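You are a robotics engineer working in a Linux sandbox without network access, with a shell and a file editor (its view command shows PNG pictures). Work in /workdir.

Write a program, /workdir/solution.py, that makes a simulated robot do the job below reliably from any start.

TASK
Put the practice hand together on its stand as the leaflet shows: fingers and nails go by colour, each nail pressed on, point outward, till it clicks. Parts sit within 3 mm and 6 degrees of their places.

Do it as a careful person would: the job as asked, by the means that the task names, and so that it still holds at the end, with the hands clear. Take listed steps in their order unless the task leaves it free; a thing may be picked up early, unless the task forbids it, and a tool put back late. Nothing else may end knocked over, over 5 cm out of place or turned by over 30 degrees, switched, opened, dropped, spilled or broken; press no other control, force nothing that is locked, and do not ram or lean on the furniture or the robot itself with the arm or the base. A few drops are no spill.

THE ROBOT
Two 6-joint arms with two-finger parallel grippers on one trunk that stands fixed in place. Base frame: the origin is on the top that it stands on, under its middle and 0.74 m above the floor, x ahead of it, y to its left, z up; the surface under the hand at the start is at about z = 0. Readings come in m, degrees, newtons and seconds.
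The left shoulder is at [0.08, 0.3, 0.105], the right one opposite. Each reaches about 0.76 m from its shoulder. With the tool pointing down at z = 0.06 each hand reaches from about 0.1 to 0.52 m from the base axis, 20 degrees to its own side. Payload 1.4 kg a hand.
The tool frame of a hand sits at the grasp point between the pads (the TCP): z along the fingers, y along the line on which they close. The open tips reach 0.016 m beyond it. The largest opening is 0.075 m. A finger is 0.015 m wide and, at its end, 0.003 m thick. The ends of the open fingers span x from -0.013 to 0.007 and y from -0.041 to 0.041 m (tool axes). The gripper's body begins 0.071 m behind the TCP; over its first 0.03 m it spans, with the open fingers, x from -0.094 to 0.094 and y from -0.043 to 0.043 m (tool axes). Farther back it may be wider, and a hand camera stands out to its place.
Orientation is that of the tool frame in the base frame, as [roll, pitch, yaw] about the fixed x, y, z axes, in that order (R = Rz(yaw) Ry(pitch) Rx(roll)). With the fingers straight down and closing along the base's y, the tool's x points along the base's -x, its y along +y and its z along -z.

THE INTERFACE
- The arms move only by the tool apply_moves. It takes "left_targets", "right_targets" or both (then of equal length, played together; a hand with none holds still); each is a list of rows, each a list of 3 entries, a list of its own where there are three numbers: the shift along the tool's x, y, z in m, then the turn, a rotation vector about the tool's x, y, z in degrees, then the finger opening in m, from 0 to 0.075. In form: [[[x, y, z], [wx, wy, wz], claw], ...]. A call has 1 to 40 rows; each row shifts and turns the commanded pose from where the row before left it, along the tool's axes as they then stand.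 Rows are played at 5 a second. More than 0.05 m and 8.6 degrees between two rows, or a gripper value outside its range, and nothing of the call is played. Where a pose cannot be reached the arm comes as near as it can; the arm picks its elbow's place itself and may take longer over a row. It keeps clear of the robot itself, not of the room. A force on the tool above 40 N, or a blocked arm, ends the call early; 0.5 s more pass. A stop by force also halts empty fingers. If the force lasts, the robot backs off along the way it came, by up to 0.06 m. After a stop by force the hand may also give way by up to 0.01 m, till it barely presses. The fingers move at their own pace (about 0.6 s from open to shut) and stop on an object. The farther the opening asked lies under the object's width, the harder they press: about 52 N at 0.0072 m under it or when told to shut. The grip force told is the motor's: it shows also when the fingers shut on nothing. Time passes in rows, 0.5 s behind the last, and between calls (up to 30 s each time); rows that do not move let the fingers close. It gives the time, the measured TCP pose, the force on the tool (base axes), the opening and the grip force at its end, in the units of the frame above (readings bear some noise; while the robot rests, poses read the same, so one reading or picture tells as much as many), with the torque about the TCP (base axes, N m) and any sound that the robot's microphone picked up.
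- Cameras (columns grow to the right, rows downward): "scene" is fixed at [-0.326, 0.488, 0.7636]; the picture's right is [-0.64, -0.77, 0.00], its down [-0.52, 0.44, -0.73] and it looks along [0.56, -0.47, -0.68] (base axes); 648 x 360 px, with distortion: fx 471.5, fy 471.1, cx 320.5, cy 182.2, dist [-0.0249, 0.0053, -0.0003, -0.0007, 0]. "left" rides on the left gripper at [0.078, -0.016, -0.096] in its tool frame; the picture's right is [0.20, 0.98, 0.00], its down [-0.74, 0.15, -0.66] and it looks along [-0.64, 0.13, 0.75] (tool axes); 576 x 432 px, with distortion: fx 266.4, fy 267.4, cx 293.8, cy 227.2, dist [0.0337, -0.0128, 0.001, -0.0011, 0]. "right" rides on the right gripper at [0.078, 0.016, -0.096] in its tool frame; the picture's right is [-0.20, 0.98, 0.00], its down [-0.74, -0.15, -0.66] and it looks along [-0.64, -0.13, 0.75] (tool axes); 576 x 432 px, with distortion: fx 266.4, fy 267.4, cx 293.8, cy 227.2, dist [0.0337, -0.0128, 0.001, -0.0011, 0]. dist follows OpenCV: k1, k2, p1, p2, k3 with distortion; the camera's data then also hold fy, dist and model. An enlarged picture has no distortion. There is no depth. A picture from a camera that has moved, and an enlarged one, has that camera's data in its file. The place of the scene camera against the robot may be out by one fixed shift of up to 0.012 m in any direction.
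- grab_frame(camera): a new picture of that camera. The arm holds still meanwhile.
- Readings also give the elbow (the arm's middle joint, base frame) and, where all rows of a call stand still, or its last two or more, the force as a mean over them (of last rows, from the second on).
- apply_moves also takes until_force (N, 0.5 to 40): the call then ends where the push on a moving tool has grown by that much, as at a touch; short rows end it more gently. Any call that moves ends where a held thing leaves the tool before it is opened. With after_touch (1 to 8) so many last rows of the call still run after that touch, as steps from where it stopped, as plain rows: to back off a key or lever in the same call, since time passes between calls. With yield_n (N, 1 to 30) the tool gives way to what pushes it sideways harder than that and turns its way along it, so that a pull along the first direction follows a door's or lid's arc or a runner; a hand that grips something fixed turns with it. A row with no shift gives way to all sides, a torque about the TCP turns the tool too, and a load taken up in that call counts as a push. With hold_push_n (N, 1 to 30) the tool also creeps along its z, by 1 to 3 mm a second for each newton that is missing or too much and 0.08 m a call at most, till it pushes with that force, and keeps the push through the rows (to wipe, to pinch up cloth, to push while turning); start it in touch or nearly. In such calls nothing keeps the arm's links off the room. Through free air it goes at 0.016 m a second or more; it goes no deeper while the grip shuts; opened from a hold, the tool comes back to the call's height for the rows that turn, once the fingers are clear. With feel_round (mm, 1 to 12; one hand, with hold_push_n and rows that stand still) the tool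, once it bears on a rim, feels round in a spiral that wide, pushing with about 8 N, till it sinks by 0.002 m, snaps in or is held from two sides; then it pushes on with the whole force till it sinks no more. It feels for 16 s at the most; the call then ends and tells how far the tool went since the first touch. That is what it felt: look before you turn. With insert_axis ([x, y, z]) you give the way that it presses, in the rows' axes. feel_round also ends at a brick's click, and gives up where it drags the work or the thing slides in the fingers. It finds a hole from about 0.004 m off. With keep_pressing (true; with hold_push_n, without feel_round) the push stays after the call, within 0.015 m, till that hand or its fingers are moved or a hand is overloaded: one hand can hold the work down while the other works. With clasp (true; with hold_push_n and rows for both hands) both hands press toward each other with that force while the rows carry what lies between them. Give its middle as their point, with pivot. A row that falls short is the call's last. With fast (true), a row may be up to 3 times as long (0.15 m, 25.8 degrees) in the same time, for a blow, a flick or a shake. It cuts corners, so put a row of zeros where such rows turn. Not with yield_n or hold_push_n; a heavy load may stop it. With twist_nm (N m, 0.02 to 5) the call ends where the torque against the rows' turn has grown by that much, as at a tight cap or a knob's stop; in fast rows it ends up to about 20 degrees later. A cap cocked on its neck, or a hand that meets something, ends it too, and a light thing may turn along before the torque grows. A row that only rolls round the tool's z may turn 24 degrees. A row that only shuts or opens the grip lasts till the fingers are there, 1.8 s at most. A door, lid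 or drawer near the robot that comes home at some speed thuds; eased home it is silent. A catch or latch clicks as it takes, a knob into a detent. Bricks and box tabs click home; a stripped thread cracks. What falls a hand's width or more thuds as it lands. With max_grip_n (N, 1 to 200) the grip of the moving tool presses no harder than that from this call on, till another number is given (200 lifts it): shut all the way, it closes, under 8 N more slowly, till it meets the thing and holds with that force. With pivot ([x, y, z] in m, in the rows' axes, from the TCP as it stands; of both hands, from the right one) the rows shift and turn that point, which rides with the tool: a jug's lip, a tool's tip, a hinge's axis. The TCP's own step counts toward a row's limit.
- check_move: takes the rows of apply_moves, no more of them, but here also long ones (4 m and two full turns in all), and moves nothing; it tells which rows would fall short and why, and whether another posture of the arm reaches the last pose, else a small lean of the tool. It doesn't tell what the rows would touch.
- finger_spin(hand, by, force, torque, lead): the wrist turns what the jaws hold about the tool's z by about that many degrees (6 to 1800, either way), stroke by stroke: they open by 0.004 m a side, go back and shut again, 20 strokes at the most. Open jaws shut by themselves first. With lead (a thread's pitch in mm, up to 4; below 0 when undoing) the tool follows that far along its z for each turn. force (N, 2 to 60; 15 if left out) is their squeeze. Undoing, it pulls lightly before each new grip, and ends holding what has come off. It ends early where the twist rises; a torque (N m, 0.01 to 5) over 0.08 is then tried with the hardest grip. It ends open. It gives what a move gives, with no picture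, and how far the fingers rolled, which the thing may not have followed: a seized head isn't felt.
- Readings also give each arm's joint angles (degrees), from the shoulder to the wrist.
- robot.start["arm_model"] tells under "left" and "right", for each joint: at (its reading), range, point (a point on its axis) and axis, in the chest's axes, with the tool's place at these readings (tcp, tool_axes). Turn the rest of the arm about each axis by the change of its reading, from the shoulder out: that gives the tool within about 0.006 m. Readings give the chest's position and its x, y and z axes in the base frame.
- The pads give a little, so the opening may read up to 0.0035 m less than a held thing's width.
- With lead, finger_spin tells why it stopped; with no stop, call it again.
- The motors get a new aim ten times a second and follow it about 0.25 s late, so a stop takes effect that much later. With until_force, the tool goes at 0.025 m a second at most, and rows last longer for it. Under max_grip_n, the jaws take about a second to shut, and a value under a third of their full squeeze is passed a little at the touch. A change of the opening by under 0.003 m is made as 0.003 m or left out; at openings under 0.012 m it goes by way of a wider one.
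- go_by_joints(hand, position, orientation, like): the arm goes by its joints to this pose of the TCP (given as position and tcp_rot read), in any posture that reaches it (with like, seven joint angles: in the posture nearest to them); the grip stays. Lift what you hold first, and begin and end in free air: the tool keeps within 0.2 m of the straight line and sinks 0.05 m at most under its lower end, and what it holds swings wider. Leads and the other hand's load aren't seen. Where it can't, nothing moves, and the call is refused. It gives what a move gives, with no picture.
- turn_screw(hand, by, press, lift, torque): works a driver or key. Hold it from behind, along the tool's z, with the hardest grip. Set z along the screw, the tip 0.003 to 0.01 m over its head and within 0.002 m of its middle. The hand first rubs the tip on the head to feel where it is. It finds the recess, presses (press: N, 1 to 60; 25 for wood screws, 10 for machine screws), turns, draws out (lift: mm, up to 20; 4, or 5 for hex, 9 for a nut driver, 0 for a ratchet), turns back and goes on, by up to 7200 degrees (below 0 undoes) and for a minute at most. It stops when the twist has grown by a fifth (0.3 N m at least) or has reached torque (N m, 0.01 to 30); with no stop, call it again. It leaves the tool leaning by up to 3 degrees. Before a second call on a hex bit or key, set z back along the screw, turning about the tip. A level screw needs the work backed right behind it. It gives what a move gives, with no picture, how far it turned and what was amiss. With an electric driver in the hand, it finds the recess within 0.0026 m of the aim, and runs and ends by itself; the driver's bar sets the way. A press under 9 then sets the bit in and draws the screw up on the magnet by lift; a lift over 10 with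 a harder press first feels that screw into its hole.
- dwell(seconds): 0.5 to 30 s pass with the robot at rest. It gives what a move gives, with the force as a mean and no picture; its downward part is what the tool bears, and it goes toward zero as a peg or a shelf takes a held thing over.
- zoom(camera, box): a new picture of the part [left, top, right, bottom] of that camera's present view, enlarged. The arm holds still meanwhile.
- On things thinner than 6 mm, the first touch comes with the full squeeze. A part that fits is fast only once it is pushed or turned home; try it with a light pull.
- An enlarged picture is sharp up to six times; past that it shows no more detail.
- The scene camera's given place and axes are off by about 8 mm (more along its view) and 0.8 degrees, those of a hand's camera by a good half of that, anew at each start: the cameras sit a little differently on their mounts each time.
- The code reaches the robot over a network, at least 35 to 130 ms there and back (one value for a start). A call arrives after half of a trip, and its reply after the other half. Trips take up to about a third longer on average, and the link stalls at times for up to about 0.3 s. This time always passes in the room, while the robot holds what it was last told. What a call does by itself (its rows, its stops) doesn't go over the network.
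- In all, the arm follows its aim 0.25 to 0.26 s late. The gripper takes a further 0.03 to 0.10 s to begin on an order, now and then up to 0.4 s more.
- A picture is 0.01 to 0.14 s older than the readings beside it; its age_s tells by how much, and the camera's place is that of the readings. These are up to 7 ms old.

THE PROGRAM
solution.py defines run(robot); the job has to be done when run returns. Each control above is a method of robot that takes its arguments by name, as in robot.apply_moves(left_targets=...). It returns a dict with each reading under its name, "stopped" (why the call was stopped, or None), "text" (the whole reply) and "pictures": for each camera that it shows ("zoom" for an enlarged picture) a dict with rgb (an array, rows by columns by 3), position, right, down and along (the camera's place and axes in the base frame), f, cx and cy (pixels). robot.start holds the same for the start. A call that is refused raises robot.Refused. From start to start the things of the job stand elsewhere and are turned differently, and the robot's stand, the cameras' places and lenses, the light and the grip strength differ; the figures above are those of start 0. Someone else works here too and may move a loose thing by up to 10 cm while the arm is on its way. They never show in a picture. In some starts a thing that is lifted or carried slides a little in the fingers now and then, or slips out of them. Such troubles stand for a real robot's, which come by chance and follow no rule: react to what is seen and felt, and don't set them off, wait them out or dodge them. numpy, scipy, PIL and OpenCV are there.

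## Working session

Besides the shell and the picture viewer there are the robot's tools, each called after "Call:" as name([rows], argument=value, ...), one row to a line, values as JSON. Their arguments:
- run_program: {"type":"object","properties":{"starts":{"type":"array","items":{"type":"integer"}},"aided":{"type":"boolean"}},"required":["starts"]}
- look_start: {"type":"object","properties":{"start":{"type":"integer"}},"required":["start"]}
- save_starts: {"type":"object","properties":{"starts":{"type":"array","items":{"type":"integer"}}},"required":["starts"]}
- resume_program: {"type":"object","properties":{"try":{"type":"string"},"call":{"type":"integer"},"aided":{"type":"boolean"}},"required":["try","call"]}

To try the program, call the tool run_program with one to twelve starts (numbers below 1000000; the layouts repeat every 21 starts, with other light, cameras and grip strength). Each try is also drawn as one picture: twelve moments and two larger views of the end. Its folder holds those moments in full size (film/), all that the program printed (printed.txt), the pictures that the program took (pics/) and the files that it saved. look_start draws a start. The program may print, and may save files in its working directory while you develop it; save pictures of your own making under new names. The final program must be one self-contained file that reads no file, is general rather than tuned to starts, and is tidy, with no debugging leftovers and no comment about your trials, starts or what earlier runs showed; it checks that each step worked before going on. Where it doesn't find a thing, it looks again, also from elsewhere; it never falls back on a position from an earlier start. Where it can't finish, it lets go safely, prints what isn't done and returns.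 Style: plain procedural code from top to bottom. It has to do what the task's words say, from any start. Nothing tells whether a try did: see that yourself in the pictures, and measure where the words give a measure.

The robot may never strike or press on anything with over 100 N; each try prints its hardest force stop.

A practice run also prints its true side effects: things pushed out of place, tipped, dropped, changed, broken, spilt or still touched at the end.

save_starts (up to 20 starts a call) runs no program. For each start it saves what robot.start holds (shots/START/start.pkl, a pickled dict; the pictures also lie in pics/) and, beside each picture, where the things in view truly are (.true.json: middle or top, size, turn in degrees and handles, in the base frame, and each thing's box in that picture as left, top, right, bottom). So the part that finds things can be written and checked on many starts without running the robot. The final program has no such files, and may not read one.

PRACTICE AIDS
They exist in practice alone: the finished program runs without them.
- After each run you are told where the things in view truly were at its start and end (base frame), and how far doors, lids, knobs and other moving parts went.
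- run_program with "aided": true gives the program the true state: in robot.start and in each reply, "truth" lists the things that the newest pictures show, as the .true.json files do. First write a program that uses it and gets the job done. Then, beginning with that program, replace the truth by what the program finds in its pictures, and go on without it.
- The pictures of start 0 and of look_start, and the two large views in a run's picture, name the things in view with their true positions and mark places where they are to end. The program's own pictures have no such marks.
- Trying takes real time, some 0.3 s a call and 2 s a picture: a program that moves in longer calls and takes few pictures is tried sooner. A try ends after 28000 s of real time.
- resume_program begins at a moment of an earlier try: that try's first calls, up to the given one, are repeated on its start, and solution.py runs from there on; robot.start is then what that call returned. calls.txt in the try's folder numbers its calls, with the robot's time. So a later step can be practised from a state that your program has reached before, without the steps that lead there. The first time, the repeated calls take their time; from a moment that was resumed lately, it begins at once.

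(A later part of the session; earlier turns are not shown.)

```bash
cd /workdir && cat src/50_seeing.py
```

```text
# ---------------------------------------------------------------- pictures

def picture_pose(picture):
    left, _, right = np.linalg.svd(np.array([picture["right"], picture["down"], picture["along"]]).T)
    return frame(left @ right, picture["position"])


def take_view(job, camera, window=None):
    """An undistorted picture of a window of a camera's view, or of all of it."""
    window = [0, 0, *camera.size] if window is None else window
    reply = listen(job, job.robot.zoom(camera=camera.name, box=[int(round(edge)) for edge in window]))
    picture = reply["pictures"]["zoom"]
    if camera.hand:
        note_joints(job, camera.hand, read_joints(camera.hand, picture_pose(picture) @ inverse(camera.nominal)))
    image = cv2.GaussianBlur(picture["rgb"].astype(np.float32) / 255, (0, 0), 0.7)
    return Record(camera=camera, image=image, focal=picture["f"], centre=np.array([picture["cx"], picture["cy"]]),
                  size=np.array(image.shape[1::-1]), pose=place_of(camera))


def project(lens, points):
    """Pixels of points that are given in the frame of a camera or view."""
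    return points[..., :2] / np.maximum(points[..., 2:], 1e-3) * lens.focal + lens.centre


def pixels_of(view, points):
    return project(view, carry(inverse(view.pose), points))


def within(lens, pixels, border=2):
    return ((pixels > border) & (pixels < lens.size - 1 - border)).all(-1)


def view_of(job, camera, points, margin):
    """A picture enlarged on points in the base frame, with a margin in m round them."""
    seen = carry(inverse(place_of(camera)), points)
    pixels = np.clip(project(camera, seen), 0, camera.size)
    low, high = pixels.min(0), pixels.max(0)
    border = margin * camera.focal / max(seen[:, Z].mean(), 0.05)
    half = camera.size / 2 * np.clip(((high - low + 2 * border) / camera.size).max(), 1 / 6, 1)
    middle = np.clip((low + high) / 2, half, camera.size - half)
    return take_view(job, camera, [*(middle - half), *(middle + half)])


def sample(image, pixels):
    """An image's values at any array of pixel places."""
    flat = pixels.reshape(-1, 2).astype(np.float32)
    padded = np.pad(flat, ((0, -len(flat) % 1024), (0, 0))).reshape(-1, 1024, 2)
    values = cv2.remap(image, padded, None, cv2.INTER_LINEAR, borderMode=cv2.BORDER_REPLICATE)
    return values.reshape((-1,) + image.shape[2:])[:len(flat)].reshape(pixels.shape[:-1] + image.shape[2:])


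def wide_view(job, camera, tiles):
    """All of a camera's view, put together from so many enlarged pictures a side."""
    view = Record(camera=camera, focal=camera.focal * tiles, centre=(camera.centre + 0.5) * tiles - 0.5,
                  size=camera.size.astype(int) * tiles)
    view.image = np.zeros((*view.size[::-1], 3), np.float32)
    for corner in np.stack(combinations(range(tiles), range(tiles)), -1):
        window = np.clip(np.r_[corner - 0.03, corner + 1.03] / tiles, 0, 1) * np.tile(camera.size, 2)
        tile = take_view(job, camera, window)
        scale = view.focal / tile.focal
        cv2.warpAffine(tile.image, np.c_[scale * np.eye(2), view.centre - scale * tile.centre], view.size.tolist(),
                       view.image, cv2.INTER_LINEAR, cv2.BORDER_TRANSPARENT)
    view.pose = place_of(camera)
    return view


def solids_of(body):
    return jaw_solids(body.hand.opening) if body.kind == "jaws" else body.shape.solids


def in_sight(job, eye, points, ignored=(), margin=0.4 * MM):
    """Whether no known thing lies between an eye and each point, all in the base frame."""
    clear = np.ones(len(points), bool)
    for body in job.bodies:
        if body.kind == "camera" or body.pose is None or any(body is other for other in ignored):
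            continue
        back = inverse(place_of(body))
        local_eye, local = carry(back, [eye])[0], carry(back, points)
        short = local + unit(local_eye - local) * (1.2 * MM + 3 * margin)
        for faces in solids_of(body):
            clear &= ~hides(faces, local_eye, short, margin)
    return clear


# ---------------------------------------------------------------- fitting shapes to pictures

def hull_outline(view, pose, part):
    """Evenly spaced points round a mark's outline, in the body's frame, and their outward normals."""
    pixels = project(view, carry(pose, part.corners))
    order = cv2.convexHull(pixels.astype(np.float32), returnPoints=False)[:, 0]
    following = np.roll(order, -1)
    sides = pixels[following] - pixels[order]
    ends = np.cumsum(length(sides))
    places = (np.arange(part.count) + 0.5) / part.count * ends[-1]
    side = np.searchsorted(ends, places)
    share = 1 - (ends[side] - places) / np.maximum(length(sides[side]), 1e-9)
    depths = carry(pose, part.corners)[:, Z]
    near, far = depths[order[side]], depths[following[side]]
    share = (share * near / (share * near + (1 - share) * far))[:, None]
    points = part.corners[order[side]] * (1 - share) + part.corners[following[side]] * share
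    kept = part.keep(points) if part.keep else np.ones(len(points), bool)
    return points[kept], unit(sides[side][kept, ::-1] * (1, -1))


def jaw_outline(view, pose, arm):
    counts = (5, 4, 4, 8, 2, 4, 7, 7)
    points, ahead = [], []
    for side in (-1, 1):
        corners = JAW_OUTLINE * MM * (1, side, 1) + (0, side * arm.opening / 2, 0)
        face_shows = arm.opening > 0.03 and arm.opening / 2 - side * arm.camera.nominal[Y, 3] > 0.012
        for start, end, count in zip(corners, corners[1:], counts if face_shows else counts[:5]):
            points += [start + (end - start) * (k + 0.5) / count for k in range(count)]
            ahead += [unit(end - start) * 0.1 * MM] * count
    points = np.array(points)
    along = unit(project(view, carry(pose, points + ahead)) - project(view, carry(pose, points)))
    return points, along[:, ::-1] * (1, -1)


def outline(job, view, body, pose):
    """The points of a body's marks that should show in a view, with normal, tone and noise of each."""
    if body.kind == "jaws":
        points, normals = jaw_outline(view, pose, body.hand)
        tones, noise = np.zeros((len(points), 3)), np.full(len(points), 0.15 * MM)
        shows = np.ones(len(points), bool)
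    else:
        parts = [hull_outline(view, pose, part) for part in body.shape.marks]
        counts = [len(part[0]) for part in parts]
        points, normals = (np.vstack(column) for column in zip(*parts))
        tones = np.repeat([part.tone for part in body.shape.marks], counts, 0)
        noise = np.repeat([part.noise for part in body.shape.marks], counts)
        eye = inverse(pose)[:3, 3]
        shows = in_sight(job, view.pose[:3, 3], carry(view.pose @ pose, points), [body])
        for faces in body.shape.solids:
            shows &= ~hides(faces, eye, points + unit(eye - points) * MM, -0.5 * MM)
    seen = carry(pose, points)
    shows &= within(view, project(view, seen), 4) & (seen[:, Z] > 0.03)
    return Record(points=points[shows], normals=normals[shows], tones=tones[shows], noise=noise[shows])


def find_edges(view, pixels, line, reach):
    """For each outline point, how far along its normal the best fitting edge lies, and its strength."""
    stride = max(0.5, reach.max() / 24)
    offsets = np.arange(-reach.max() - 2 * stride, reach.max() + 2.5 * stride, stride)
    across = pixels[:, None] + offsets[:, None] * line.normals[:, None]
    along = line.normals[:, None, ::-1] * (1, -1)
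    profiles = sum(sample(view.image, across + side * along) for side in (-1.5, 0, 1.5)) / 3
    inner, outer, offsets = profiles[:, :-4], profiles[:, 4:], offsets[2:-2]
    ratio = np.log((inner + 0.04) / (outer + 0.04))
    match = (unit(ratio) * line.tones[:, None]).sum(-1)
    match = np.where(line.tones.any(-1)[:, None], np.clip(3 * match - 0.2, 0, 1), 1)
    strength = length(np.sqrt(inner + 0.02) - np.sqrt(outer + 0.02)) * match
    favoured = strength * np.exp(-0.7 * (offsets / reach[:, None]) ** 2) * (np.abs(offsets) <= reach[:, None])
    best = np.clip(favoured.argmax(1), 1, len(offsets) - 2)
    before, peak, after = (strength[np.arange(len(best)), best + k] for k in (-1, 0, 1))
    fine = np.clip((before - after) / np.minimum(2 * (before - 2 * peak + after), -1e-6), -1, 1)
    return offsets[best] + stride * fine, peak


def pixel_slopes(view, pose, points):
    """Pixels of a body's points and their slopes by a nudge of its pose (points x 2 x 6)."""
    pixels = project(view, carry(nudged(pose, np.vstack([np.zeros(6), 1e-6 * np.eye(6)])), points))
    return pixels[0], np.moveaxis(pixels[1:] - pixels[0], 0, -1) / 1e-6


def best_offset(view, pixels, line, radius):
    """The shift in the picture, up to a radius, that lays an outline best on edges."""
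    stride = max(1.0, radius / 14)
    shifts = np.stack(combinations(*[np.arange(-radius, radius + stride, stride)] * 2), -1)
    image = np.log(cv2.GaussianBlur(view.image, (0, 0), stride) + 0.04)
    places, out = pixels + shifts[:, None], (1 + stride) * line.normals
    ratio = sample(image, places - out) - sample(image, places + out)
    steps = np.where(line.tones.any(-1), (ratio * line.tones).sum(-1), length(ratio))
    score = np.clip(steps, -0.1, 0.4).mean(1) * np.exp(-0.15 * (length(shifts) / radius) ** 2)
    return shifts[score.argmax()]


def fit_outline(job, view, body, expected, prior, start=None):
    """Fit a body's pose before the camera to the edges in a view, within what was expected."""
    pose, pull = expected if start is None else start, np.linalg.inv(prior)
    line = outline(job, view, body, pose)
    if len(line.points) < 12:
        return None
    if start is None:
        pixels, slopes = pixel_slopes(view, pose, line.points)
        middle = slopes.mean(0)
        scatter = middle @ prior @ middle.T
        offset = best_offset(view, pixels, line, np.clip(3.5 * np.sqrt(np.linalg.eigvalsh(scatter)[-1]), 4, 90))
        pose = nudged(pose, prior @ middle.T @ np.linalg.solve(scatter + np.eye(2), offset))
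    for reach in (2.5, 1.6, 1.0, 0.7, 0.5, 0.5):
        line = outline(job, view, body, pose)
        if len(line.points) < 12:
            return None
        scale = view.focal / carry(pose, line.points)[:, Z]
        noise = np.hypot(line.noise * scale, 0.4)
        pixels = project(view, carry(pose, line.points))
        offsets, strength = find_edges(view, pixels, line, np.maximum(reach * MM * scale, 3 * noise))
        targets = pixels + offsets[:, None] * line.normals
        trust = np.clip((strength - 0.015) / 0.05, 0, 1)
        for _ in range(3):
            pixels, slopes = pixel_slopes(view, pose, line.points)
            slopes = (slopes * line.normals[..., None]).sum(1)
            misses = ((targets - pixels) * line.normals).sum(1)
            weights = trust / (1 + (misses / (noise * 4 * reach)) ** 2) ** 2 / noise ** 2 / 4
            # A blurred edge may lie a little inside or outside the true one, all round alike.
            shared = weights @ slopes / (weights.sum() + (body.kind == "jaws") * 1e9 + 1 / 0.5 ** 2)
            information = (slopes - shared).T @ (weights[:, None] * slopes)
            urge = (slopes - shared).T @ (weights * misses)
            pose = nudged(pose, np.linalg.solve(information + pull, urge - pull @ step_between(expected, pose)))
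    away = step_between(expected, pose)
    information = information + 1e-4 * pull
    agree = (trust > 0.25) & (np.abs(misses) < 2.5 * noise)
    return Record(pose=pose, information=information, seen=nudged(pose, np.linalg.solve(information, pull @ away)),
                  surprise=np.sqrt(away @ pull @ away), match=agree.mean(), count=agree.sum(), middle=carry(pose, line.points).mean(0),
                  quality=np.mean(trust * np.exp(-0.5 * (misses / noise) ** 2)))


def tempered(fit):
    """A fit's information, with the errors that no number of edge points averages out."""
    sight = unit(fit.middle)
    errors = np.diag(spread(0.1, 0.1, 0.1, 0.25, 0.25, 0.25))
    errors[:, :3] += np.cross(errors[:, 3:], fit.pose[:3, 3] - fit.middle)
    errors = np.vstack([errors, np.r_[0.006 * length(fit.middle) * sight, 0, 0, 0]])
    return np.linalg.solve(np.eye(6) + fit.information @ errors.T @ errors, fit.information)


def observe(job, view, body, least_match=0.55):
    """Look for a body in a view where it is expected; if it is there, learn from it."""
    view.pose = place_of(view.camera)
    expected, _, prior = sighting(job, view.camera, body)
    fit = fit_outline(job, view, body, expected, prior)
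    if fit is None or fit.match < least_match or fit.surprise > 10 * fit.match:
        return False
    if fit.surprise > 4:
        loosen(job, body, (fit.surprise - 4) * (spread(1, 1, 1, 1, 1, 1) if body.hand else spread(1.5, 1.5, 0, 0, 0, 0.7)))
    learn(job, view.camera, body, fit.seen, tempered(fit))
    view.pose = place_of(view.camera)
    return True


def corners_of(body):
    return carry(place_of(body), body.shape.corners)


def doubt_of(job, camera, body):
    """How far off a body may be from where a camera expects it, in m."""
    return np.sqrt(np.trace(sighting(job, camera, body)[2][:2, :2]))


def marks_in_view(job, camera, body):
    view = Record(**{**vars(camera), "pose": place_of(camera)})
    return outline(job, view, body, inverse(view.pose) @ place_of(body))


def look_at(job, camera, body, **limits):
    """Take a picture of those marks of a body that should show, and learn from it if they do."""
    marks = marks_in_view(job, camera, body).points
    points = carry(place_of(body), marks) if len(marks) >= 12 else corners_of(body)
    return observe(job, view_of(job, camera, points, 5 * MM + 3 * doubt_of(job, camera, body)), body, **limits)


def calibrate_camera(job, arm):
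    """Find where a hand's camera sits, from how its own jaws look at three openings."""
    window = np.array([0.26, 0.28, 0.76, 0.78]) * np.tile(arm.camera.size, 2)
    for opening in (0.02, 0.045, WIDE_OPEN):
        set_opening(job, arm, opening)
        view = take_view(job, arm.camera, window)
        expected, _, prior = sighting(job, arm.camera, arm.jaws)
        line = outline(job, view, arm.jaws, expected)
        span = np.linspace(-1, 1, 25) * np.clip(3 * np.sqrt(np.trace(prior[:3, :3]) / 3), 1.5 * MM, 16 * MM)
        trials = shift(*combinations(span, span, span)) @ expected
        image = cv2.GaussianBlur(np.sqrt(view.image.mean(2)), (0, 0), 2.5)
        pixels = project(view, carry(trials, line.points))
        steps = np.abs(sample(image, pixels + 4 * line.normals) - sample(image, pixels - 4 * line.normals))
        fit = fit_outline(job, view, arm.jaws, expected, prior, trials[np.minimum(steps, 0.15).sum(1).argmax()])
        if fit and fit.match > 0.6 and fit.surprise < 6:
            learn(job, arm.camera, arm.jaws, fit.seen, fit.information)
```

```bash
cd /workdir && cat src/85_handling.py src/90_job.py
```

```text
# ---------------------------------------------------------------- handling

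def reaches(arm, tool):
    return joint_room(readings_for(arm, tool)) > -JOINT_RESERVE / 2


def above(arm, tool, height):
    """A pose straight above a tool pose, or one drawn back from there where the arm cannot reach that."""
    ways = [raised(tool @ shift(z=-share * height), (1 - 0.7 * share) * height) for share in (0, 0.35, 0.7, 1)]
    return next((way for way in ways if reaches(arm, way)), tool)


def come_over(job, arm, body, tool):
    """Travel to above a tool pose for a part."""
    park(job, other_arm(job, arm))
    arm.tried = tool
    low = above(arm, tool, HANDLING[body.kind].rise)
    travel(job, arm, path_through(arm, [above(arm, low, 0.025)])[0])


def rise(job, arm, height):
    """Lift the tool straight, or by shoulder and elbow where a joint's limit forbids that."""
    tools = line_between(tool_pose(arm), above(arm, tool_pose(arm), height), 0.008)
    path = readings_for(arm, tools)
    if len(path) < 2 or joint_room(path).min() < -JOINT_RESERVE:
        slopes = point_slopes(arm, TIP)[Z] * (0, 1, 1, 0, 0, 0)
        path = np.linspace(arm.q, np.clip(arm.q + height * slopes / (slopes @ slopes), JOINT_LOW, JOINT_HIGH), 6)[1:]
    follow(job, arm, path)


def expect(job, arm, body):
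    """Look at a thing that the next move depends on, if it should show."""
    if len(marks_in_view(job, arm.camera, body).points) < 12 or look_at(job, arm.camera, body):
        return
    loosen(job, body, spread(4, 4, 1, 1, 1, 2))
    if not look_at(job, arm.camera, body, least_match=0.7):
        body.seen = False
        raise Setback(f"the {body.name} is not where it was")


def check_load(job, arm):
    """Measure how a part lies in the jaws, where it may have slid or swung. If that fails, it is to be put down."""
    body = arm.load
    for slide in (1, 4):
        loosen(job, body, slide * spread(0.8, 0.05, 0.8, 0.6, 3, 0.3), PAD)
        if look_at(job, arm.camera, body, least_match=0.45 + 0.06 * slide):
            return True
    arm.misses += 50
    return False


def shut_on(job, arm, body, least, most, squeeze):
    """Shut the jaws on a part, and see that they stop within a range of openings."""
    arm.gape = arm.grip
    set_opening(job, arm, 0.0, squeeze)
    say('shut', arm.opening * 1000, tr(body))
    if not least < arm.opening < most:
        body.seen = False
        raise Setback(f"the jaws missed the {body.name}")
    arm.width, arm.misses, body.seated, body.clicked = arm.opening, 0, False, False
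    attach(job, body, arm, spread(0.8, 0.5, 0.8, 6, 3, 3))


def square_up(body, site):
    """Take in that the pads have turned and shifted a part until a site of it lies evenly between them."""
    across = (body.pose @ site)[:3, Y]
    turn = np.cross(across, (0, np.sign(across[Y]), 0))
    body.pose = nudged(shift(*PAD), np.r_[0, 0, 0, turn]) @ shift(*-PAD) @ body.pose
    body.pose = shift(y=-(body.pose @ site)[Y, 3]) @ body.pose


def take_hold(job, arm, body, width):
    """Take a part across its middle, where it is about so wide."""
    shut_on(job, arm, body, 0.7 * width - 2 * MM, width + 4 * MM, HANDLING[body.kind].squeeze)
    middle = carry(inverse(body.pose), [PAD])[0] * (0, 1, 0) + middle_of(body) * (0, 0, 1)
    body.pose = shift(y=-carry(body.pose, [middle])[0, Y]) @ body.pose
    if body.kind == "palm":
        square_up(body, shift(*middle) @ spin(Z, np.pi / 2))
        body.shape = palm_shape(arm.opening / MM)


def reach_down(job, arm, body, grasp, opening, short):
    """Bring the jaws by eye to a pose in a part's frame. Over a short last stretch they may touch it."""
    arm.grip, job.handled = opening, job.handled + 1
    come_over(job, arm, body, body.pose @ grasp)
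    expect(job, arm, body)
    glide(job, arm, above(arm, body.pose @ grasp, HANDLING[body.kind].rise))
    look_at(job, arm.camera, body)
    glide(job, arm, raised(body.pose @ grasp, short + MM), 0.006)
    home_in(job, arm, PAD, carry(body.pose @ grasp, [PAD])[0], 0.5 * MM if short or body.kind == "nail" else MM, short)
    if short:
        sink(job, arm, short)


def pick(job, arm, body, grasp, width):
    reach_down(job, arm, body, grasp, opening_for(width), 0)
    take_hold(job, arm, body, width)
    rise(job, arm, HANDLING[body.kind].rise)
    check_load(job, arm)


def let_go(job, arm):
    """Open the jaws, draw the lower one out if it lies under the part, rise and see how the part lies."""
    body = arm.load
    set_opening(job, arm, min(arm.width + (0.02 if body.kind == "palm" else 0.009), arm.gape))
    detach(job, arm, np.zeros(6))
    loosen(job, body, spread(1, 1, 2, 4, 4, 3), spot_at(arm, PAD))
    if abs(tool_pose(arm)[Z, Y]) > 0.55:
        glide(job, arm, tool_pose(arm) @ shift(z=-0.022), 0.004, free=False)
    review(job, arm, body)


def review(job, arm, body):
    """Rise clear of a part that was worked on, and look at it."""
    rise(job, arm, HANDLING[body.kind].rise)
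    set_opening(job, arm, max(arm.grip, 0.05))
    body.seen = look_at(job, arm.camera, body, least_match=0.75 if body.kind == "nail" else 0.55)
    if body.seen:
        body.seated = in_seat(body)
        say('review', body.name, mmdeg(offset_of(body)), toff(body))
        settle(job, body)


def put_down(job, arm, spot):
    """Put the load down at a pose, unless it swings so far on the way that another has to be chosen."""
    body, held = arm.load, arm.load.pose
    come_over(job, arm, body, spot @ inverse(held))
    check_load(job, arm)
    if length(step_between(held, body.pose)[3:]) < 10 * DEG:
        glide(job, arm, raised(spot @ inverse(body.pose), 0.015))
        lower_load(job, arm)


def lower_load(job, arm):
    """Set the load down on whatever lies straight below it."""
    def room_below():
        points = np.vstack([corners_of(arm.load), carry(tool_pose(arm), jaw_points(arm.opening))])
        return (points[:, Z] - heights[cells_of(points, FINE)]).min()

    heights = survey_room(job).heights
    glide(job, arm, raised(tool_pose(arm), 4 * MM - room_below()), 0.006)
    sink(job, arm, room_below() + MM)
    let_go(job, arm)


def share_in_view(job, arm, q, body):
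    """What share of a body's marks, the sharp ones counting most, an arm's camera would see at joint angles."""
    present, arm.q = arm.q, q
    line = marks_in_view(job, arm.camera, body)
    arm.q = present
    return np.sum(line.noise ** -2.0) / sum(part.count * part.noise ** -2 for part in body.shape.marks)


def approach_seat(job, arm, seat):
    """Come over a seat, on the way looking at its parent from a place where the load does not hide it."""
    body = arm.load
    park(job, other_arm(job, arm))
    loosen(job, body.parent, spread(0.7, 0.7, 0, 0, 0, 0.4))
    steps = job.random.uniform(-1, 1, (400, 6)) * spread(110, 110, 20, 15, 15, 20) * np.linspace(0, 1, 400)[:, None] ** 0.6
    q = readings_for(arm, raised(nudged(place_of(body.parent) @ seat @ inverse(body.pose), steps), 0.05))
    usable = joint_room(q) > 0
    usable[usable] = travel_gaps(job, survey_room(job), arm, q[usable])[0] > 0.012
    tried = np.flatnonzero(usable)[::usable.sum() // 50 + 1]
    if len(tried):
        shares = np.array([share_in_view(job, arm, q[k], body.parent) for k in tried])
        best = tried[np.argmax(np.sqrt(np.minimum(shares, 0.5)) - 2 * length(steps[tried, :3]) - 0.2 * length(steps[tried, 3:]))]
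        say('peek', body.name, '%.2f' % shares[0], 'best %.0f' % (1000 * length(steps[best, :3])), '%.2f' % shares[tried == best][0])
        travel(job, arm, q[best])
        expect(job, arm, body.parent)
    come_over(job, arm, body, place_of(body.parent) @ seat @ inverse(body.pose))


def aim_at_seat(job, arm, seat, retry):
    """Bring the held part from above its parent to just over a seat on it, by eye. A miss may have moved the parent."""
    body = arm.load
    handling = HANDLING[body.kind]

    def goal():
        return place_of(body.parent) @ seat

    glide(job, arm, raised(goal() @ inverse(body.pose), handling.rise))
    if not check_load(job, arm):
        raise Setback(f"the {body.name} has shifted in the jaws")
    if retry:
        expect(job, arm, body.parent)
    else:
        look_at(job, arm.camera, body.parent)
    glide(job, arm, raised(goal() @ inverse(body.pose), handling.hover + MM), 0.006)
    for again in (True, False):
        key, drop = carry(body.pose, [handling.key])[0], 3.5 * MM
        home_in(job, arm, key, carry(raised(goal(), handling.hover - drop), [handling.key])[0], 0.25 * MM, drop)
        if again:
            look_at(job, arm.camera, body.parent)
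    return key


def offset_of(body):
    """How far a part is shifted and turned from its seat, in the seat's axes."""
    key = shift(*HANDLING[body.kind].key)
    return step_between(key, inverse(seat_of(body)) @ place_of(body) @ key)


def in_seat(body):
    if body.parent is None or body.parent.pose is None:
        return False
    offset = offset_of(body)
    highest = 5 * MM if body.kind == "nail" and not body.clicked else 6.5 * MM
    return length(offset[:2]) < 4 * MM and offset[Z] < highest and length(offset[3:5]) < 14 * DEG


def caught(body):
    """Whether a finger's ball is so deep in its socket that lifting it could take the palm along."""
    offset = offset_of(body)
    return body.kind == "finger" and length(offset[:2]) < 9 * MM and offset[Z] < 8 * MM and length(offset[3:5]) < 25 * DEG


def set_in(job, arm, seat):
    """Lower the held palm onto its pins, or the held finger into its socket; where it sticks, try a little aside."""
    body = arm.load
    inward = 0.7 * (body.kind == "finger")
    for retry, (across, along) in enumerate(((0, 0), (0, -1.8), (0, 1.8), (1.8, 0), (-1.8, 0), (0, -3.6))):
        key = aim_at_seat(job, arm, seat @ shift(across * MM, (along - inward) * MM), retry)
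        sink(job, arm, 8 * MM)
        glide(job, arm, raised(place_of(body.parent) @ seat @ inverse(body.pose), -MM), 0.003, free=False)
        press(job, arm, key, (3, 6))
        if body.kind == "finger":
            loosen(job, body, spread(1, 0.1, 1, 1, 5, 1), PAD)
            look_at(job, arm.camera, body)
        say('set in', across, along, mmdeg(offset_of(body)), toff(body))
        if offset_of(body)[Z] < 8 * MM:
            let_go(job, arm)
            return
        loosen(job, body.parent, spread(1, 1, 0, 0, 0, 0.5))
        glide(job, arm, raised(place_of(body.parent) @ seat @ inverse(body.pose), HANDLING[body.kind].rise), 0.006, free=False)
    raise Setback(f"the {body.name} did not go in")


def press_on(job, arm, seat):
    """Set the held nail's tab into its finger's slot, trying a little to each side if it stands on the rim.

    It is pushed no harder than it takes to go in, since the jaws may hold it askew and it stays as it clicks.
    """
    body = arm.load
    for retry, (across, along) in enumerate(((0, 0), (0, 0), (0.7, 0), (-0.7, 0), (0, 0.8), (0, -0.8))):
        key = aim_at_seat(job, arm, shift(across * MM, along * MM) @ seat, retry)
        sink(job, arm, offset_of(body)[Z] - TAB_DEPTH * MM + MM)
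        say('before', mmdeg(offset_of(body)), toff(body))
        rim = max(offset_of(body)[Z], 4.5 * MM)
        on_target = length(offset_of(body)[:2]) < 1.3 * MM + np.hypot(across, along) * MM
        for force in (7, 10, 12.5, 15, 18, 22) if on_target else ():
            if body.clicked or offset_of(body)[Z] < rim - 2.5 * MM:
                break
            press(job, arm, key, (force / 2, force))
            say('step', force, body.clicked, mmdeg(offset_of(body)), toff(body))
        say('pressed', across, along, body.clicked, mmdeg(offset_of(body)), toff(body))
        if body.clicked or offset_of(body)[Z] < rim - 1.3 * MM:
            let_go(job, arm)
            return
        loosen(job, body.parent, spread(0.2, 0.2, 0.1, 0.3, 0.3, 0.5))
    raise Setback(f"the {body.name} did not go in")


def press_home(job, body):
    """Push a nail that stands in its slot down until it clicks, with the shut jaws right over its tab.

    Their end keeps the nail level where it lies flat along the nail's back; else a corner has to do.
    """
    turns, tilts, leans = combinations((-90, 90), np.arange(-45, 46, 9), np.arange(-32, 33, 4))
    tools = spin(Z, turns * DEG) @ spin(X, leans * DEG) @ DOWN @ spin(Y, tilts * DEG)
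    ends = carry(tools, TIP + np.c_[1.1 + 5.5 * np.sign(-tilts), 1.5 * np.sign(-leans), 0 * tilts][:, None] * MM)[:, 0]
    tools = shift(0, TAB_MIDDLE * MM, NAIL_TOP * MM) @ spin(X, -1.5 * DEG) @ shift(*-ends.T) @ tools
    room, costs = survey_room(job, [body]), 3 * (tilts != 0) + (tilts / 30) ** 2 + (leans / 20) ** 2
    costs = [costs + strain(room, arm, body, seat_of(body) @ tools, JOINT_RESERVE / 2, shut=True) for arm in job.arms]
    arm, tool = cheapest(job, np.array(costs), tools)
    say('press_home', arm.side, euler(tool))
    body.pose = nudged(body.pose, step_between(body.pose, seat_of(body)) * (0, 0, 0, 1, 1, 1))
    reach_down(job, arm, body, raised(tool, -MM), 0.0, 4 * MM)
    press(job, arm, TIP, (2, 5, 10, 15, 20, 24, 28, 32, 35))
    loosen(job, body, spread(0.5, 0.5, 3, 3, 3, 1))
    loosen(job, body.parent, spread(0.2, 0.2, 0.1, 0.3, 0.3, 1))
    review(job, arm, body)


def straighten(job, body):
    """Swivel a finger in its socket until it lies and points the way it should."""
    body.nudges += 1
    grasps, room = grasps_of(body), survey_room(job, family_of(job, body))
    costs = [seat_costs(room, arm, body, grasps.tools, JOINT_RESERVE / 2)[2] + grasps.costs for arm in job.arms]
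    arm, grasp = cheapest(job, np.array(costs), grasps.tools)
    reach_down(job, arm, body, grasp, opening_for(HANDLING["finger"].width), 0)
    look_at(job, arm.camera, body.parent)
    take_hold(job, arm, body, HANDLING["finger"].width)
    check_load(job, arm)
    glide(job, arm, seat_of(body) @ inverse(body.pose), 0.003, free=False)
    home_in(job, arm, PAD, carry(seat_of(body) @ inverse(body.pose), [PAD])[0], 0.5 * MM)
    let_go(job, arm)


def deliver(job, plan, arm):
    """Seat the held part, or else put it down where a better grasp can take it."""
    body = arm.load
    grasp = inverse(body.pose)
    seating = seat_costs(plan.seat_room, arm, body, grasp[None], JOINT_RESERVE / 2)[:, 0]
    spots, resting = ways_down(plan, body)
    resting += strain(plan.room, arm, body, spots @ grasp, JOINT_RESERVE / 2) + 2 * length(spots[:, :3, 3] - place_of(body)[:3, 3])
    say('deliver', euler(grasp), 'seat', seating.min().round(1), 'rest', resting.min().round(1), euler(spots[resting.argmin()])[[0, 1, 4, 5]])
    if not np.isfinite(min(seating.min() + arm.misses, resting.min())):
        lower_load(job, arm)
    elif resting.min() < seating.min() + 2 * arm.misses:
        put_down(job, arm, spots[resting.argmin()])
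    else:
        seat = seats_for(body)[0][seating.argmin()]
        arm.misses += 1
        approach_seat(job, arm, seat)
        (press_on if body.kind == "nail" else set_in)(job, arm, seat)

# ---------------------------------------------------------------- the job

def new_camera(job, name):
    picture = job.robot.start["pictures"][name]
    camera = new_body(job, name, "camera")
    camera.focal, camera.centre = picture["f"], np.array([picture["cx"], picture["cy"]])
    camera.size = np.array(picture["rgb"].shape[1::-1], float)
    camera.nominal, camera.gains, camera.brightness = picture_pose(picture), np.ones(3, np.float32), 0.55
    return camera


def add_arm(job, side, foot):
    start = job.robot.start
    read, base = read_pose(start, side), shift(*foot, SHOULDER_HEIGHT)
    opening = float(np.clip(start[side + "_opening"], 0, WIDE_OPEN))
    q = joints_for(base, read)
    arm = Record(side=side, foot=np.r_[foot, 0], base=base, q=q, aim=q, lead=USUAL_LEAD, band=FRICTION_BAND, adrift=True,
                 play=np.zeros(6), errors=np.r_[np.zeros(12), USUAL_FOOTING], opening=opening, grip=opening,
                 slots=claim_slots(job, np.r_[BIAS_SPREAD, SLACK_SPREAD, FOOTING_SPREAD]), load=None, width=0.0, gape=opening, misses=0, tried=None, failures=[],
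                 angles=start[side + "_joint angles"])
    job.arms.append(arm)
    arm.jaws = new_body(job, side + " jaws", "jaws")
    assume(job, arm.jaws, np.eye(4), np.zeros(6), arm)
    learn(job, job.trunk, arm.jaws, read, certainty(2.5, 2.5, 2.5, np.inf, np.inf, np.inf))
    arm.camera = new_camera(job, side)
    arm.camera.nominal = inverse(read) @ arm.camera.nominal
    assume(job, arm.camera, arm.camera.nominal, spread(5, 5, 5, 0.4, 0.4, 0.4), arm)


def new_job(robot):
    job = Record(robot=robot, covariance=np.zeros((0, 0)), bodies=[], arms=[], time=0.0, handled=0, ground=[],
                 random=np.random.default_rng(0))
    job.trunk = new_body(job, "trunk", "trunk", trunk_shape())
    job.trunk.pose = np.eye(4)
    add_arm(job, "left", (0.06, 0.3))
    add_arm(job, "right", (0.06, -0.3))
    job.scene = new_camera(job, "scene")
    assume(job, job.scene, job.scene.nominal, spread(10, 10, 10, 0.7, 0.7, 0.7))
    job.leaflet = new_body(job, "leaflet", "leaflet", leaflet_shape())
    job.stand = new_body(job, "stand", "stand", stand_shape())
    job.holder = new_body(job, "tip holder", "holder", holder_shape())
    job.palm = new_body(job, "palm", "palm", palm_shape())
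    job.fingers = [new_body(job, colour + " finger", "finger", finger_shape(colour), colour) for colour in COLOURS]
    job.nails = [new_body(job, colour + " nail", "nail", nail_shape(colour), colour) for colour in COLOURS]
    job.palm.parent, job.palm.seat = job.stand, seat_on_stand()
    for finger, nail in zip(job.fingers, job.nails):
        finger.parent, finger.seat = job.palm, seat_on_palm(finger.colour)
        nail.parent, nail.seat = finger, seat_on_finger(nail.colour)
    job.part, job.parts = job.palm, [job.palm] + job.fingers + job.nails
    job.things = [job.leaflet, job.stand, job.holder] + job.parts
    job.table = hull_map(np.array([arm.foot for arm in job.arms]), 0.03)
    map_free_space(job)
    return job
```

```bash
cd /workdir && cat src/86_helping.py src/95_run.py
```

```text
# ---------------------------------------------------------------- parts that lie badly

def tab_grasps():
    """Tool poses that take a nail that lies on its back by its tab, and what each costs."""
    turns, tilts, leans = combinations((-90, 90), np.arange(-27, 28, 9), (-8, 0, 8))
    tools = shift(0, TAB_MIDDLE * MM, -MM) @ spin(Y, np.pi) @ jaw_poses(turns * DEG, tilts * DEG, leans * DEG, 0.01)
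    return tools, (tilts / 20) ** 2 + (leans / 16) ** 2


def rolling_grasps(body):
    """Tool poses that take a finger from above that lies on its side or back, and what each costs.

    Without a tilt the tool can be leant farthest, to put the finger down more upright.
    """
    axis, grasps = shift(z=middle_of(body)[Z]), grasps_of(body)
    tools = axis @ spin(Y, np.arctan2(body.pose[Z, X], body.pose[Z, Z])) @ inverse(axis) @ grasps.tools
    return tools, 4 * grasps.costs + 8 * np.abs(grasps.tools[:, Z, X] + 0.1)


def meeting(job, plan, giver, taker):
    """Where a held nail can change hands, as low over the table as may be, and the grasp by which it is then taken."""
    def free(arm, tools, others):
        q = readings_for(arm, np.array([tools, tools @ shift(z=-STANDOFF)]))
        usable = joint_room(q).min(0) > 6 * DEG
        q, others = q[0, usable], np.broadcast_to(others, usable.shape + others.shape[-2:])[usable]
        usable[usable] = (clearance(plan.room, arm, q, 0.025, wide=True)[1] > 0.025) & (gap_to_arm(arm, q, others) > 0.01)
        return usable

    body, count, kept = giver.load, 60000, np.zeros((0, 4, 4))
    facing = (body.pose @ plan.grasps)[:, Z, Z]
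    suits = (facing < np.cos(125 * DEG)) & (np.abs(plan.grasps[:, Z, Y]) < 0.01)
    grasps, costs = plan.grasps[suits], plan.held[job.arms.index(taker)][suits] + 2 * facing[suits]
    for _ in range(5):
        places = job.random.uniform((0.2, -0.3, 0.06), (0.6, 0.3, 0.36), (count, 3))
        fresh = nudged(shift(*places.T), np.c_[0 * places, Rotation.random(count, random_state=job.random).as_rotvec()])
        varied = nudged(np.repeat(kept, 100, 0), job.random.normal(0, spread(20, 20, 20, 7, 7, 7), (100 * len(kept), 6)))
        poses = np.vstack([kept, varied, fresh])
        poses = poses[free(giver, poses @ inverse(body.pose), arm_balls(taker, taker.q)[0])]
        giving = arm_balls(giver, readings_for(giver, poses @ inverse(body.pose)))[0][:, None, :-3]
        totals = np.where(free(taker, poses[:, None] @ grasps, giving), costs + 25 * poses[:, None, Z, 3], np.inf)
        kept = poses[np.argsort(totals.min(1))[:20]]
    if not np.isfinite(totals).any():
        raise Setback("the hands cannot meet")
    pose, grasp = np.unravel_index(totals.argmin(), totals.shape)
    return poses[pose], grasps[grasp]


def hand_over(job, plan, giver):
    """Hand a nail that is held by its tab to the other arm, which takes it as usual."""
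    body, taker = giver.load, other_arm(job, giver)
    park(job, taker)
    pose, grasp = meeting(job, plan, giver, taker)
    travel(job, giver, readings_for(giver, pose @ inverse(body.pose)))
    check_load(job, giver)
    taker.grip = opening_for(HANDLING["nail"].width)
    travel(job, taker, readings_for(taker, place_of(body) @ grasp @ shift(z=-STANDOFF)))
    for back in (0.025, 0.001):
        expect(job, taker, body)
        glide(job, taker, place_of(body) @ grasp @ shift(z=-back), 0.006)
    look_at(job, taker.camera, body)
    home_in(job, taker, PAD, carry(place_of(body) @ grasp, [PAD])[0], 0.5 * MM)
    take_hold(job, taker, body, HANDLING["nail"].width)
    giver.load = None
    set_opening(job, giver, (TAB_WIDTH + 2.5) * MM)
    glide(job, giver, tool_pose(giver) @ shift(z=-STANDOFF), 0.006)
    check_load(job, taker)


PINCH_DROP = 0.013
DRAG_FORCE = 12


def pinch_sites(body):
    """Frames in a part, with y across two sides that face away from each other; its width, and the most slant, at each."""
    across, upright = spin(Z, np.pi / 2), spin(X, np.pi / 2)
    if body.kind == "palm":
        sites = [((x, y, 12), spin(Z, (angle + 90) * DEG), width, 55 if width < 10 else 35) for x, y, angle, width in PALM_PINCHES]
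    elif body.kind == "finger":
        sites = [((0, share * SLOT_PLACES[body.colour], 7.7), turn, width, 35)
                 for share in (0.5, 0.7) for turn, width in ((across, 17), (upright, 15.4))]
    else:
        sites = [((0, 0, 1.5), np.eye(4), 27.7, 35), ((0, -2.5, 1), across, 15.3, 25),
                 ((0, TAB_MIDDLE, -3), across, TAB_WIDTH, 20), ((0, TAB_MIDDLE, 0.3), upright, 12.2, 15)]
    frames = [shift(*np.array(place) * MM) @ turn @ spin(Z, half) for place, turn, _, _ in sites for half in (0, np.pi)]
    widths, limits = np.repeat([site[2:] for site in sites], 2, 0).T
    return np.array(frames), widths * MM, limits * DEG


def gap_to_part(body, points):
    """How far points lie outside a part, where the palm's sockets and their slots count as outside."""
    gaps = gap_to_solids(body.shape.solids, points)
    for colour in COLOURS if body.kind == "palm" else ():
        x, y, _ = np.moveaxis(carry(inverse(seat_on_palm(colour)), points), -1, 0)
        gaps = np.max([gaps, SOCKET_RADIUS * MM - np.hypot(x, y), np.minimum(SOCKET_MOUTH * MM / 2 - np.abs(x), y)], 0)
    return gaps


def pinch_merits(room, arm, body, tools, widths, openings, slants, limits):
    """The least of the margins by which pinches can be made, in mm or degrees; tools are in the part's frame."""
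    q = readings_for(arm, np.array([body.pose, raised(body.pose, PINCH_DROP)])[:, None, None] @ tools)
    merits = joint_room(q).min(0) / DEG - 100
    usable = merits > -100
    tools, openings = tools[usable], openings[usable]
    widths, slants, limits = (each[usable] for each in np.broadcast_arrays(widths, slants, limits))
    bites = carry(tools, PAD + np.multiply.outer(widths / 2 - 2.5 * MM, [(0, -1, 0), (0, 1, 0)]))
    openings = np.array([openings, widths / np.cos(slants) + 7 * MM])
    jaws = carry(tools, jaw_points(openings))
    higher_tip = np.max([carry(body.pose, jaw)[..., Z].min(-1) for jaw in np.split(jaws[0], 2, 1)], 0)
    margins = np.array([merits[usable] + 100, clearance(room, arm, q[0, usable], openings[0])[0] / MM + 1,
                        gap_to_part(body, jaws).min((0, 2)) / MM, 0.5 - gap_to_part(body, bites).max(-1) / MM,
                        (0.8 * corners_of(body)[:, Z].max() - higher_tip) / MM, (limits - slants) / (10 * DEG)])
    merits[usable] = -np.log(np.exp(-np.maximum(margins, -80)).sum(0))
    return merits


def best_pinch(job, room, arm, body):
    """Search every site for its best pinch, by keeping the better ones of many and varying them."""
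    sites, widths, limits = (each[:, None] for each in pinch_sites(body))
    low, high = np.array([(-10 * MM, -6 * MM, -0.8, -0.8, -np.pi, 7 * MM), (10 * MM, 6 * MM, 0.8, 0.8, np.pi, 16 * MM)])
    trials = job.random.uniform(low, high, (len(sites), 1500, 6))
    for share in np.geomspace(0.15, 0.01, 12):
        along, up, turns, leans, tilts, spare = np.moveaxis(trials, -1, 0)
        slants = np.hypot(turns, leans)
        openings = np.minimum(widths / np.cos(slants) + spare, WIDE_OPEN)
        tools = sites @ shift(along, 0, up) @ spin(Z, turns) @ spin(X, leans) @ spin(Y, tilts + np.pi) @ shift(*-PAD)
        merits = pinch_merits(room, arm, body, tools, widths, openings, slants, limits)
        kept = np.take_along_axis(trials, np.argsort(-merits)[:, :12, None], 1)
        steps = job.random.normal(0, share, (len(sites), 240, 6)) * np.minimum(high - low, 1.2)
        trials = np.hstack([kept, np.clip(np.repeat(kept, 20, 1) + steps, low, high)])
    best = np.unravel_index(merits.argmax(), merits.shape)
    return Record(arm=arm, merit=merits[best], site=sites[best[0], 0], grasp=tools[best], opening=openings[best])


def slide_for(job, room, body):
    """The shift along a clear stretch of table that best begins a part's way to an arm; None if there is little to gain."""
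    crowded = cv2.dilate(((room.heights > 0) | ~job.table).astype(np.uint8), disc(12 * MM / FINE)[1])
    crowded |= cv2.distanceTransform((room.heights < 0.04).astype(np.uint8), cv2.DIST_L2, 5) * FINE < 0.03
    places, place = map_points(COARSE), body.pose[:3, 3]
    tolls = crowded[cells_of(places[:, :, None] + carry(body.pose, body.shape.points) - place, FINE)].mean(-1)
    distances = np.min([length(places - arm.foot) for arm in job.arms], 0)
    near = 0.635 - 0.01 * sum(len(arm.failures) for arm in job.arms)
    to_go = 0.3 * np.maximum(distances, 0.5) + 1.5 * np.maximum(distances - near, 0) + 2 * tolls
    for _ in range(50):
        to_go = np.minimum(to_go, -grey_dilation(-to_go, structure=-0.2 * COARSE * np.sqrt(disc(1)[0])) + 0.1 * tolls)
    angles, spans = combinations(np.arange(0, 360, 5) * DEG, np.linspace(0, 0.16, 9))
    slides = spans[:, None] * np.c_[np.cos(angles), np.sin(angles), 0 * spans]
    swept = cells_of(place + np.multiply.outer(np.linspace(0.1, 1.1, 12), slides), COARSE)
    costs = to_go[cells_of(place + slides, COARSE)] + spans * (0.1 + 20 * tolls[swept].mean(0))
    H.map = Record(crowded=crowded, to_go=to_go, gain=costs[0] - costs.min())
    return slides[costs.argmin()] if costs.min() < costs[0] - 0.004 else None


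def drag(job, plan, palm, slide):
    """Slide the palm to a better place, with a corner of the shut jaws pressed into one of its holes."""
    count, room = 20000, survey_room(job)
    turns, leans, rolls = job.random.uniform((-np.pi, 0, -np.pi), (np.pi, 62 * DEG, np.pi), (count, 3)).T
    tools = spin(Z, turns) @ spin(X, leans) @ spin(Z, rolls) @ DOWN
    ends = carry(tools, jaw_points(0.0))
    ends = ends[np.arange(count), ends[..., Z].argmin(1)]
    tools = shift(0, job.random.choice(HOLES, count) * MM, (PALM_TOP - 2) * MM) @ shift(*-ends.T) @ tools
    along = shift(*np.outer(slide, (0, 0.5, 1)))[:, None] @ palm.pose @ tools
    costs = [strain(room, arm, palm, raised(along[0], 3 * MM), JOINT_RESERVE / 2, shut=True)
             + strain(plan.room, arm, palm, along[1:], JOINT_RESERVE / 2, shut=True).sum(0) for arm in job.arms]
    arm, tool = cheapest(job, costs + 4 * np.maximum(tools[:, Z, X], -0.5), tools)
    say('drag', arm.side, slide * 1000, euler(tool), tr(palm))
    reach_down(job, arm, palm, tool, 0.0, 6 * MM)
    start, palm.seen, job.stand.seen = tool_pose(arm), False, False
    end, way = shift(*slide) @ start, unit(slide)
    for pull in (0, 2):
        push(job, arm, [start] * 2, TIP, pull * way - DRAG_FORCE * UP)
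    say('pressed', tr(palm), spot_at(arm, TIP) * 1000)
    push(job, arm, line_between(start, end, 0.005), TIP, 3 * way - DRAG_FORCE * UP)
    say('dragged', tr(palm), spot_at(arm, TIP) * 1000)
    for pull in np.arange(4, 10):
        if (end - tool_pose(arm))[:3, 3] @ way > 8 * MM:
            push(job, arm, [end] * 2, TIP, pull * way - DRAG_FORCE * UP)
            say('pulled', pull, tr(palm), spot_at(arm, TIP) * 1000)
    push(job, arm, [tool_pose(arm)] * 2, TIP, 0 * UP)
    assume(job, palm, shift(*(tool_pose(arm) - start)[:2, 3]) @ palm.pose, spread(25, 25, 1, 1, 1, 15))
    rise(job, arm, 0.04)


def pinch(job, plan, body):
    """Pick up a part that no usual grasp reaches by any piece of it, just to put it down elsewhere."""
    best = max((best_pinch(job, plan.room, arm, body) for arm in job.arms), key=lambda each: each.merit)
    say('pinch', best.arm.side, 'merit %.1f opening %.0f' % (best.merit, best.opening * 1000), euler(best.grasp), carry(best.grasp, [PAD]) * 1000)
    doubtful = best.merit < 1.2 + len(best.arm.failures) / 2
    slide = slide_for(job, plan.room, body) if body is job.palm and doubtful else None
    if slide is not None:
        drag(job, plan, body, slide)
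        return
    if best.merit < -2.5:
        raise Setback(f"the {body.name} is out of reach")
    arm = best.arm
    reach_down(job, arm, body, best.grasp, best.opening, PINCH_DROP if body.kind == "palm" else 0)
    say('down', mmdeg(step_between(body.pose @ best.grasp, tool_pose(arm))), tr(body))
    if spot_at(arm, PAD)[Z] - carry(body.pose @ best.grasp, [PAD])[0, Z] > 4 * MM:
        raise Setback(f"the jaws stand on the {body.name}")
    shut_on(job, arm, body, 2 * MM, best.opening, 50 if body.kind == "palm" else 25)
    square_up(body, best.site)
    arm.misses = 50
    rise(job, arm, HANDLING[body.kind].rise)
    check_load(job, arm)
    say('lifted', tr(body), best.arm.opening * 1000)

# ---------------------------------------------------------------- the steps

STEP_TIME = 1200
JOB_TIME = 6000


def advance(job, body):
    """Take the next step with a part. True once it is seen in its place."""
    if not any(body is each for each in job.things):
        return True
    job.part = body
    for each in (body.parent, body):
        if not each.seen and not each.hand:
            find(job, each)
    offset, was_seated, body.seated = offset_of(body), body.seated, in_seat(body) and not body.hand
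    say('advance', body.name, mmdeg(offset), 'seated', body.seated, 'clicked', body.clicked, tr(body))
    if was_seated and not body.seated:
        body.seated, body.seen, body.parent.seen = True, False, False
    elif body.parent is not job.stand and not body.parent.seated:
        clear_away(job, body.hand) if body.hand else advance(job, body.parent)
    elif body.seated and body.kind == "nail":
        (merge_nail if body.clicked else press_home)(job, body)
    elif body.seated and offset[Z] < 3 * MM and (body is job.palm or abs(offset[5]) < (2 + body.nudges / 2) * DEG):
        return True
    elif not body.hand and caught(body) and (body.seated or body.nudges < 3):
        straighten(job, body)
    else:
        move(job, body)
    return False


def merge_nail(job, nail):
    """From its click on, a nail is seen and handled as a part of its finger."""
    nail.parent.shape = finger_shape(nail.colour, inverse(nail.parent.pose) @ nail.pose)
    nail.pose, job.things = None, [body for body in job.things if body is not nail]


def take_up(job, plan, body):
    """Pick up a part in the way that suits how it lies."""
    grasps, costs, width = plan.grasps, plan.held, HANDLING[body.kind].width
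    if body.kind == "nail" and body.pose[Z, Z] < -0.5:
        (grasps, costs), width = tab_grasps(), TAB_WIDTH * MM
    elif body.kind == "finger" and body.pose[Z, Z] < 0.7:
        grasps, costs = rolling_grasps(body)
    costs = costs + np.array([strain(plan.room, arm, body, body.pose @ grasps) for arm in job.arms])
    if body.kind == "nail" and abs(body.pose[Z, X]) > 0.45 or not np.isfinite(costs).any():
        pinch(job, plan, body)
    else:
        arm, grasp = cheapest(job, costs, grasps)
        say('pick', arm.side, euler(grasp), 'cost %.1f' % costs.min())
        pick(job, arm, body, grasp, width)


def move(job, body):
    plan = plan_for(job, body)
    if not body.hand:
        take_up(job, plan, body)
    if not body.hand:
        return
    if body.kind == "nail" and body.pose[Z, Z] > 0.5 and body.hand.width < 2 * TAB_WIDTH * MM and body.hand.misses < 3:
        body.hand.misses += 1
        hand_over(job, plan, body.hand)
    deliver(job, plan, body.hand)


def recover(job):
    """Free the hands from whatever they touch."""
    for arm in job.arms:
        if arm.load is not None and (arm.load.clicked or in_seat(arm.load)):
            let_go(job, arm)
        elif tool_pose(arm)[Z, 3] < 0.08:
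            if arm.load is None and arm.grip == 0:
                set_opening(job, arm, arm.opening + 8 * MM)
            rise(job, arm, 0.03)


def persist(job, step, subject, tries):
    """Repeat a step until it reports that it is done, freeing the hands after each setback."""
    troubled, end = False, job.time + STEP_TIME
    for arm in job.arms:
        arm.failures = []
    for _ in range(tries):
        for arm in job.arms:
            arm.tried = None
        if job.time > end:
            break
        try:
            if troubled:
                troubled = False
                recover(job)
            if step(job, subject):
                return True
        except (Setback, job.robot.Refused) as setback:
            print(f"Setback: {setback}.")
            say('SETBACK', setback)
            troubled = True
            for arm in job.arms:
                arm.failures += [] if arm.tried is None else [arm.tried]
    return False


def wake(job, arm):
    """Draw an arm in without swinging it, find where its camera sits, and lift it above all that may stand about."""
    renew_aim(job, arm)
    pass_through(job, arm, [np.r_[arm.q[0], LOOKOUT[1:]]])
    calibrate_camera(job, arm)
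    pass_through(job, arm, [np.r_[arm.q[0], PERCH[1:]], parking(job, arm)])
    return True


def take_stock(job, things):
    """Look about until all things have been glimpsed. The leaflet is the one that the arms must know of."""
    return any(all(body.pose is not None for body in things) for _ in search(job, None)) or job.leaflet.pose is not None


def learn_arm(job, arm):
    """Learn an arm's errors by looking at the same things in several postures, first from afar."""
    landmarks = [body for body in [job.stand, job.palm] + job.fingers if body.pose is not None]
    nearest = sorted(landmarks, key=lambda body: abs(length(body.pose[:3, 3] - arm.foot) - 0.33))[:3]
    used = []
    park(job, other_arm(job, arm))
    for body, distance in zip(nearest + nearest, (0.33, 0.26, 0.22, 0.22, 0.22)):
        direction = take_vantage(job, arm, corners_of(body), distance, used)
        if direction is not None:
            used.append(direction)
            survey(job, wide_view(job, arm.camera, 1))
            look_at(job, arm.camera, body)
    return True


def check_hand(job, parts):
    """Look over the parts on the stand from two sides. What does not show in its place counts as unseen."""
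    used, unseen = [], list(parts)
    for body in parts:
        loosen(job, body, spread(0.5, 0.5, 0.5, 0.5, 0.5, 1.5))
    for _ in range(2):
        camera = go_to_look(job, np.vstack([corners_of(body) for body in parts]), 0.22, used, 55 * DEG)
        for body in parts if camera else ():
            if look_at(job, camera, body):
                unseen = [each for each in unseen if each is not body]
    for body in unseen:
        body.seen = False
    return True


def clear_away(job, arm):
    if arm.load is not None:
        plan = plan_for(job, arm.load)
        arm.misses = np.inf
        deliver(job, plan, arm)
    park(job, arm)
    return True


def assemble(job):
    """Put each part in its place in the leaflet's order. Returns those that are."""
    done = []
    for body in job.parts:
        if body is job.palm or any(body.parent is each for each in done):
            if persist(job, advance, body, 40 if job.time < JOB_TIME else 1):
                done.append(body)
                say('DONE', body.name, toff(body))
            else:
                say('FAILED', body.name, toff(body))
                for arm in job.arms:
                    persist(job, clear_away, arm, 3)
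            checkpoint(job)
    return done


def run(robot):
    job, done = new_job(robot), []
    if all(persist(job, wake, arm, 3) for arm in job.arms) and persist(job, take_stock, job.things, 2):
        for arm in job.arms:
            persist(job, learn_arm, arm, 2)
        checkpoint(job)
        for _ in range(4):
            handled = job.handled
            done = assemble(job)
            if not done or job.handled == handled or job.time > JOB_TIME:
                break
            persist(job, check_hand, [body for body in done if body.pose is not None], 2)
    for arm in job.arms:
        persist(job, clear_away, arm, 3)
    missing = [body.name for body in job.parts if not any(body is each for each in done)]
    print("Not in place: " + ", ".join(missing) + "." if missing else "The hand is together.")
```

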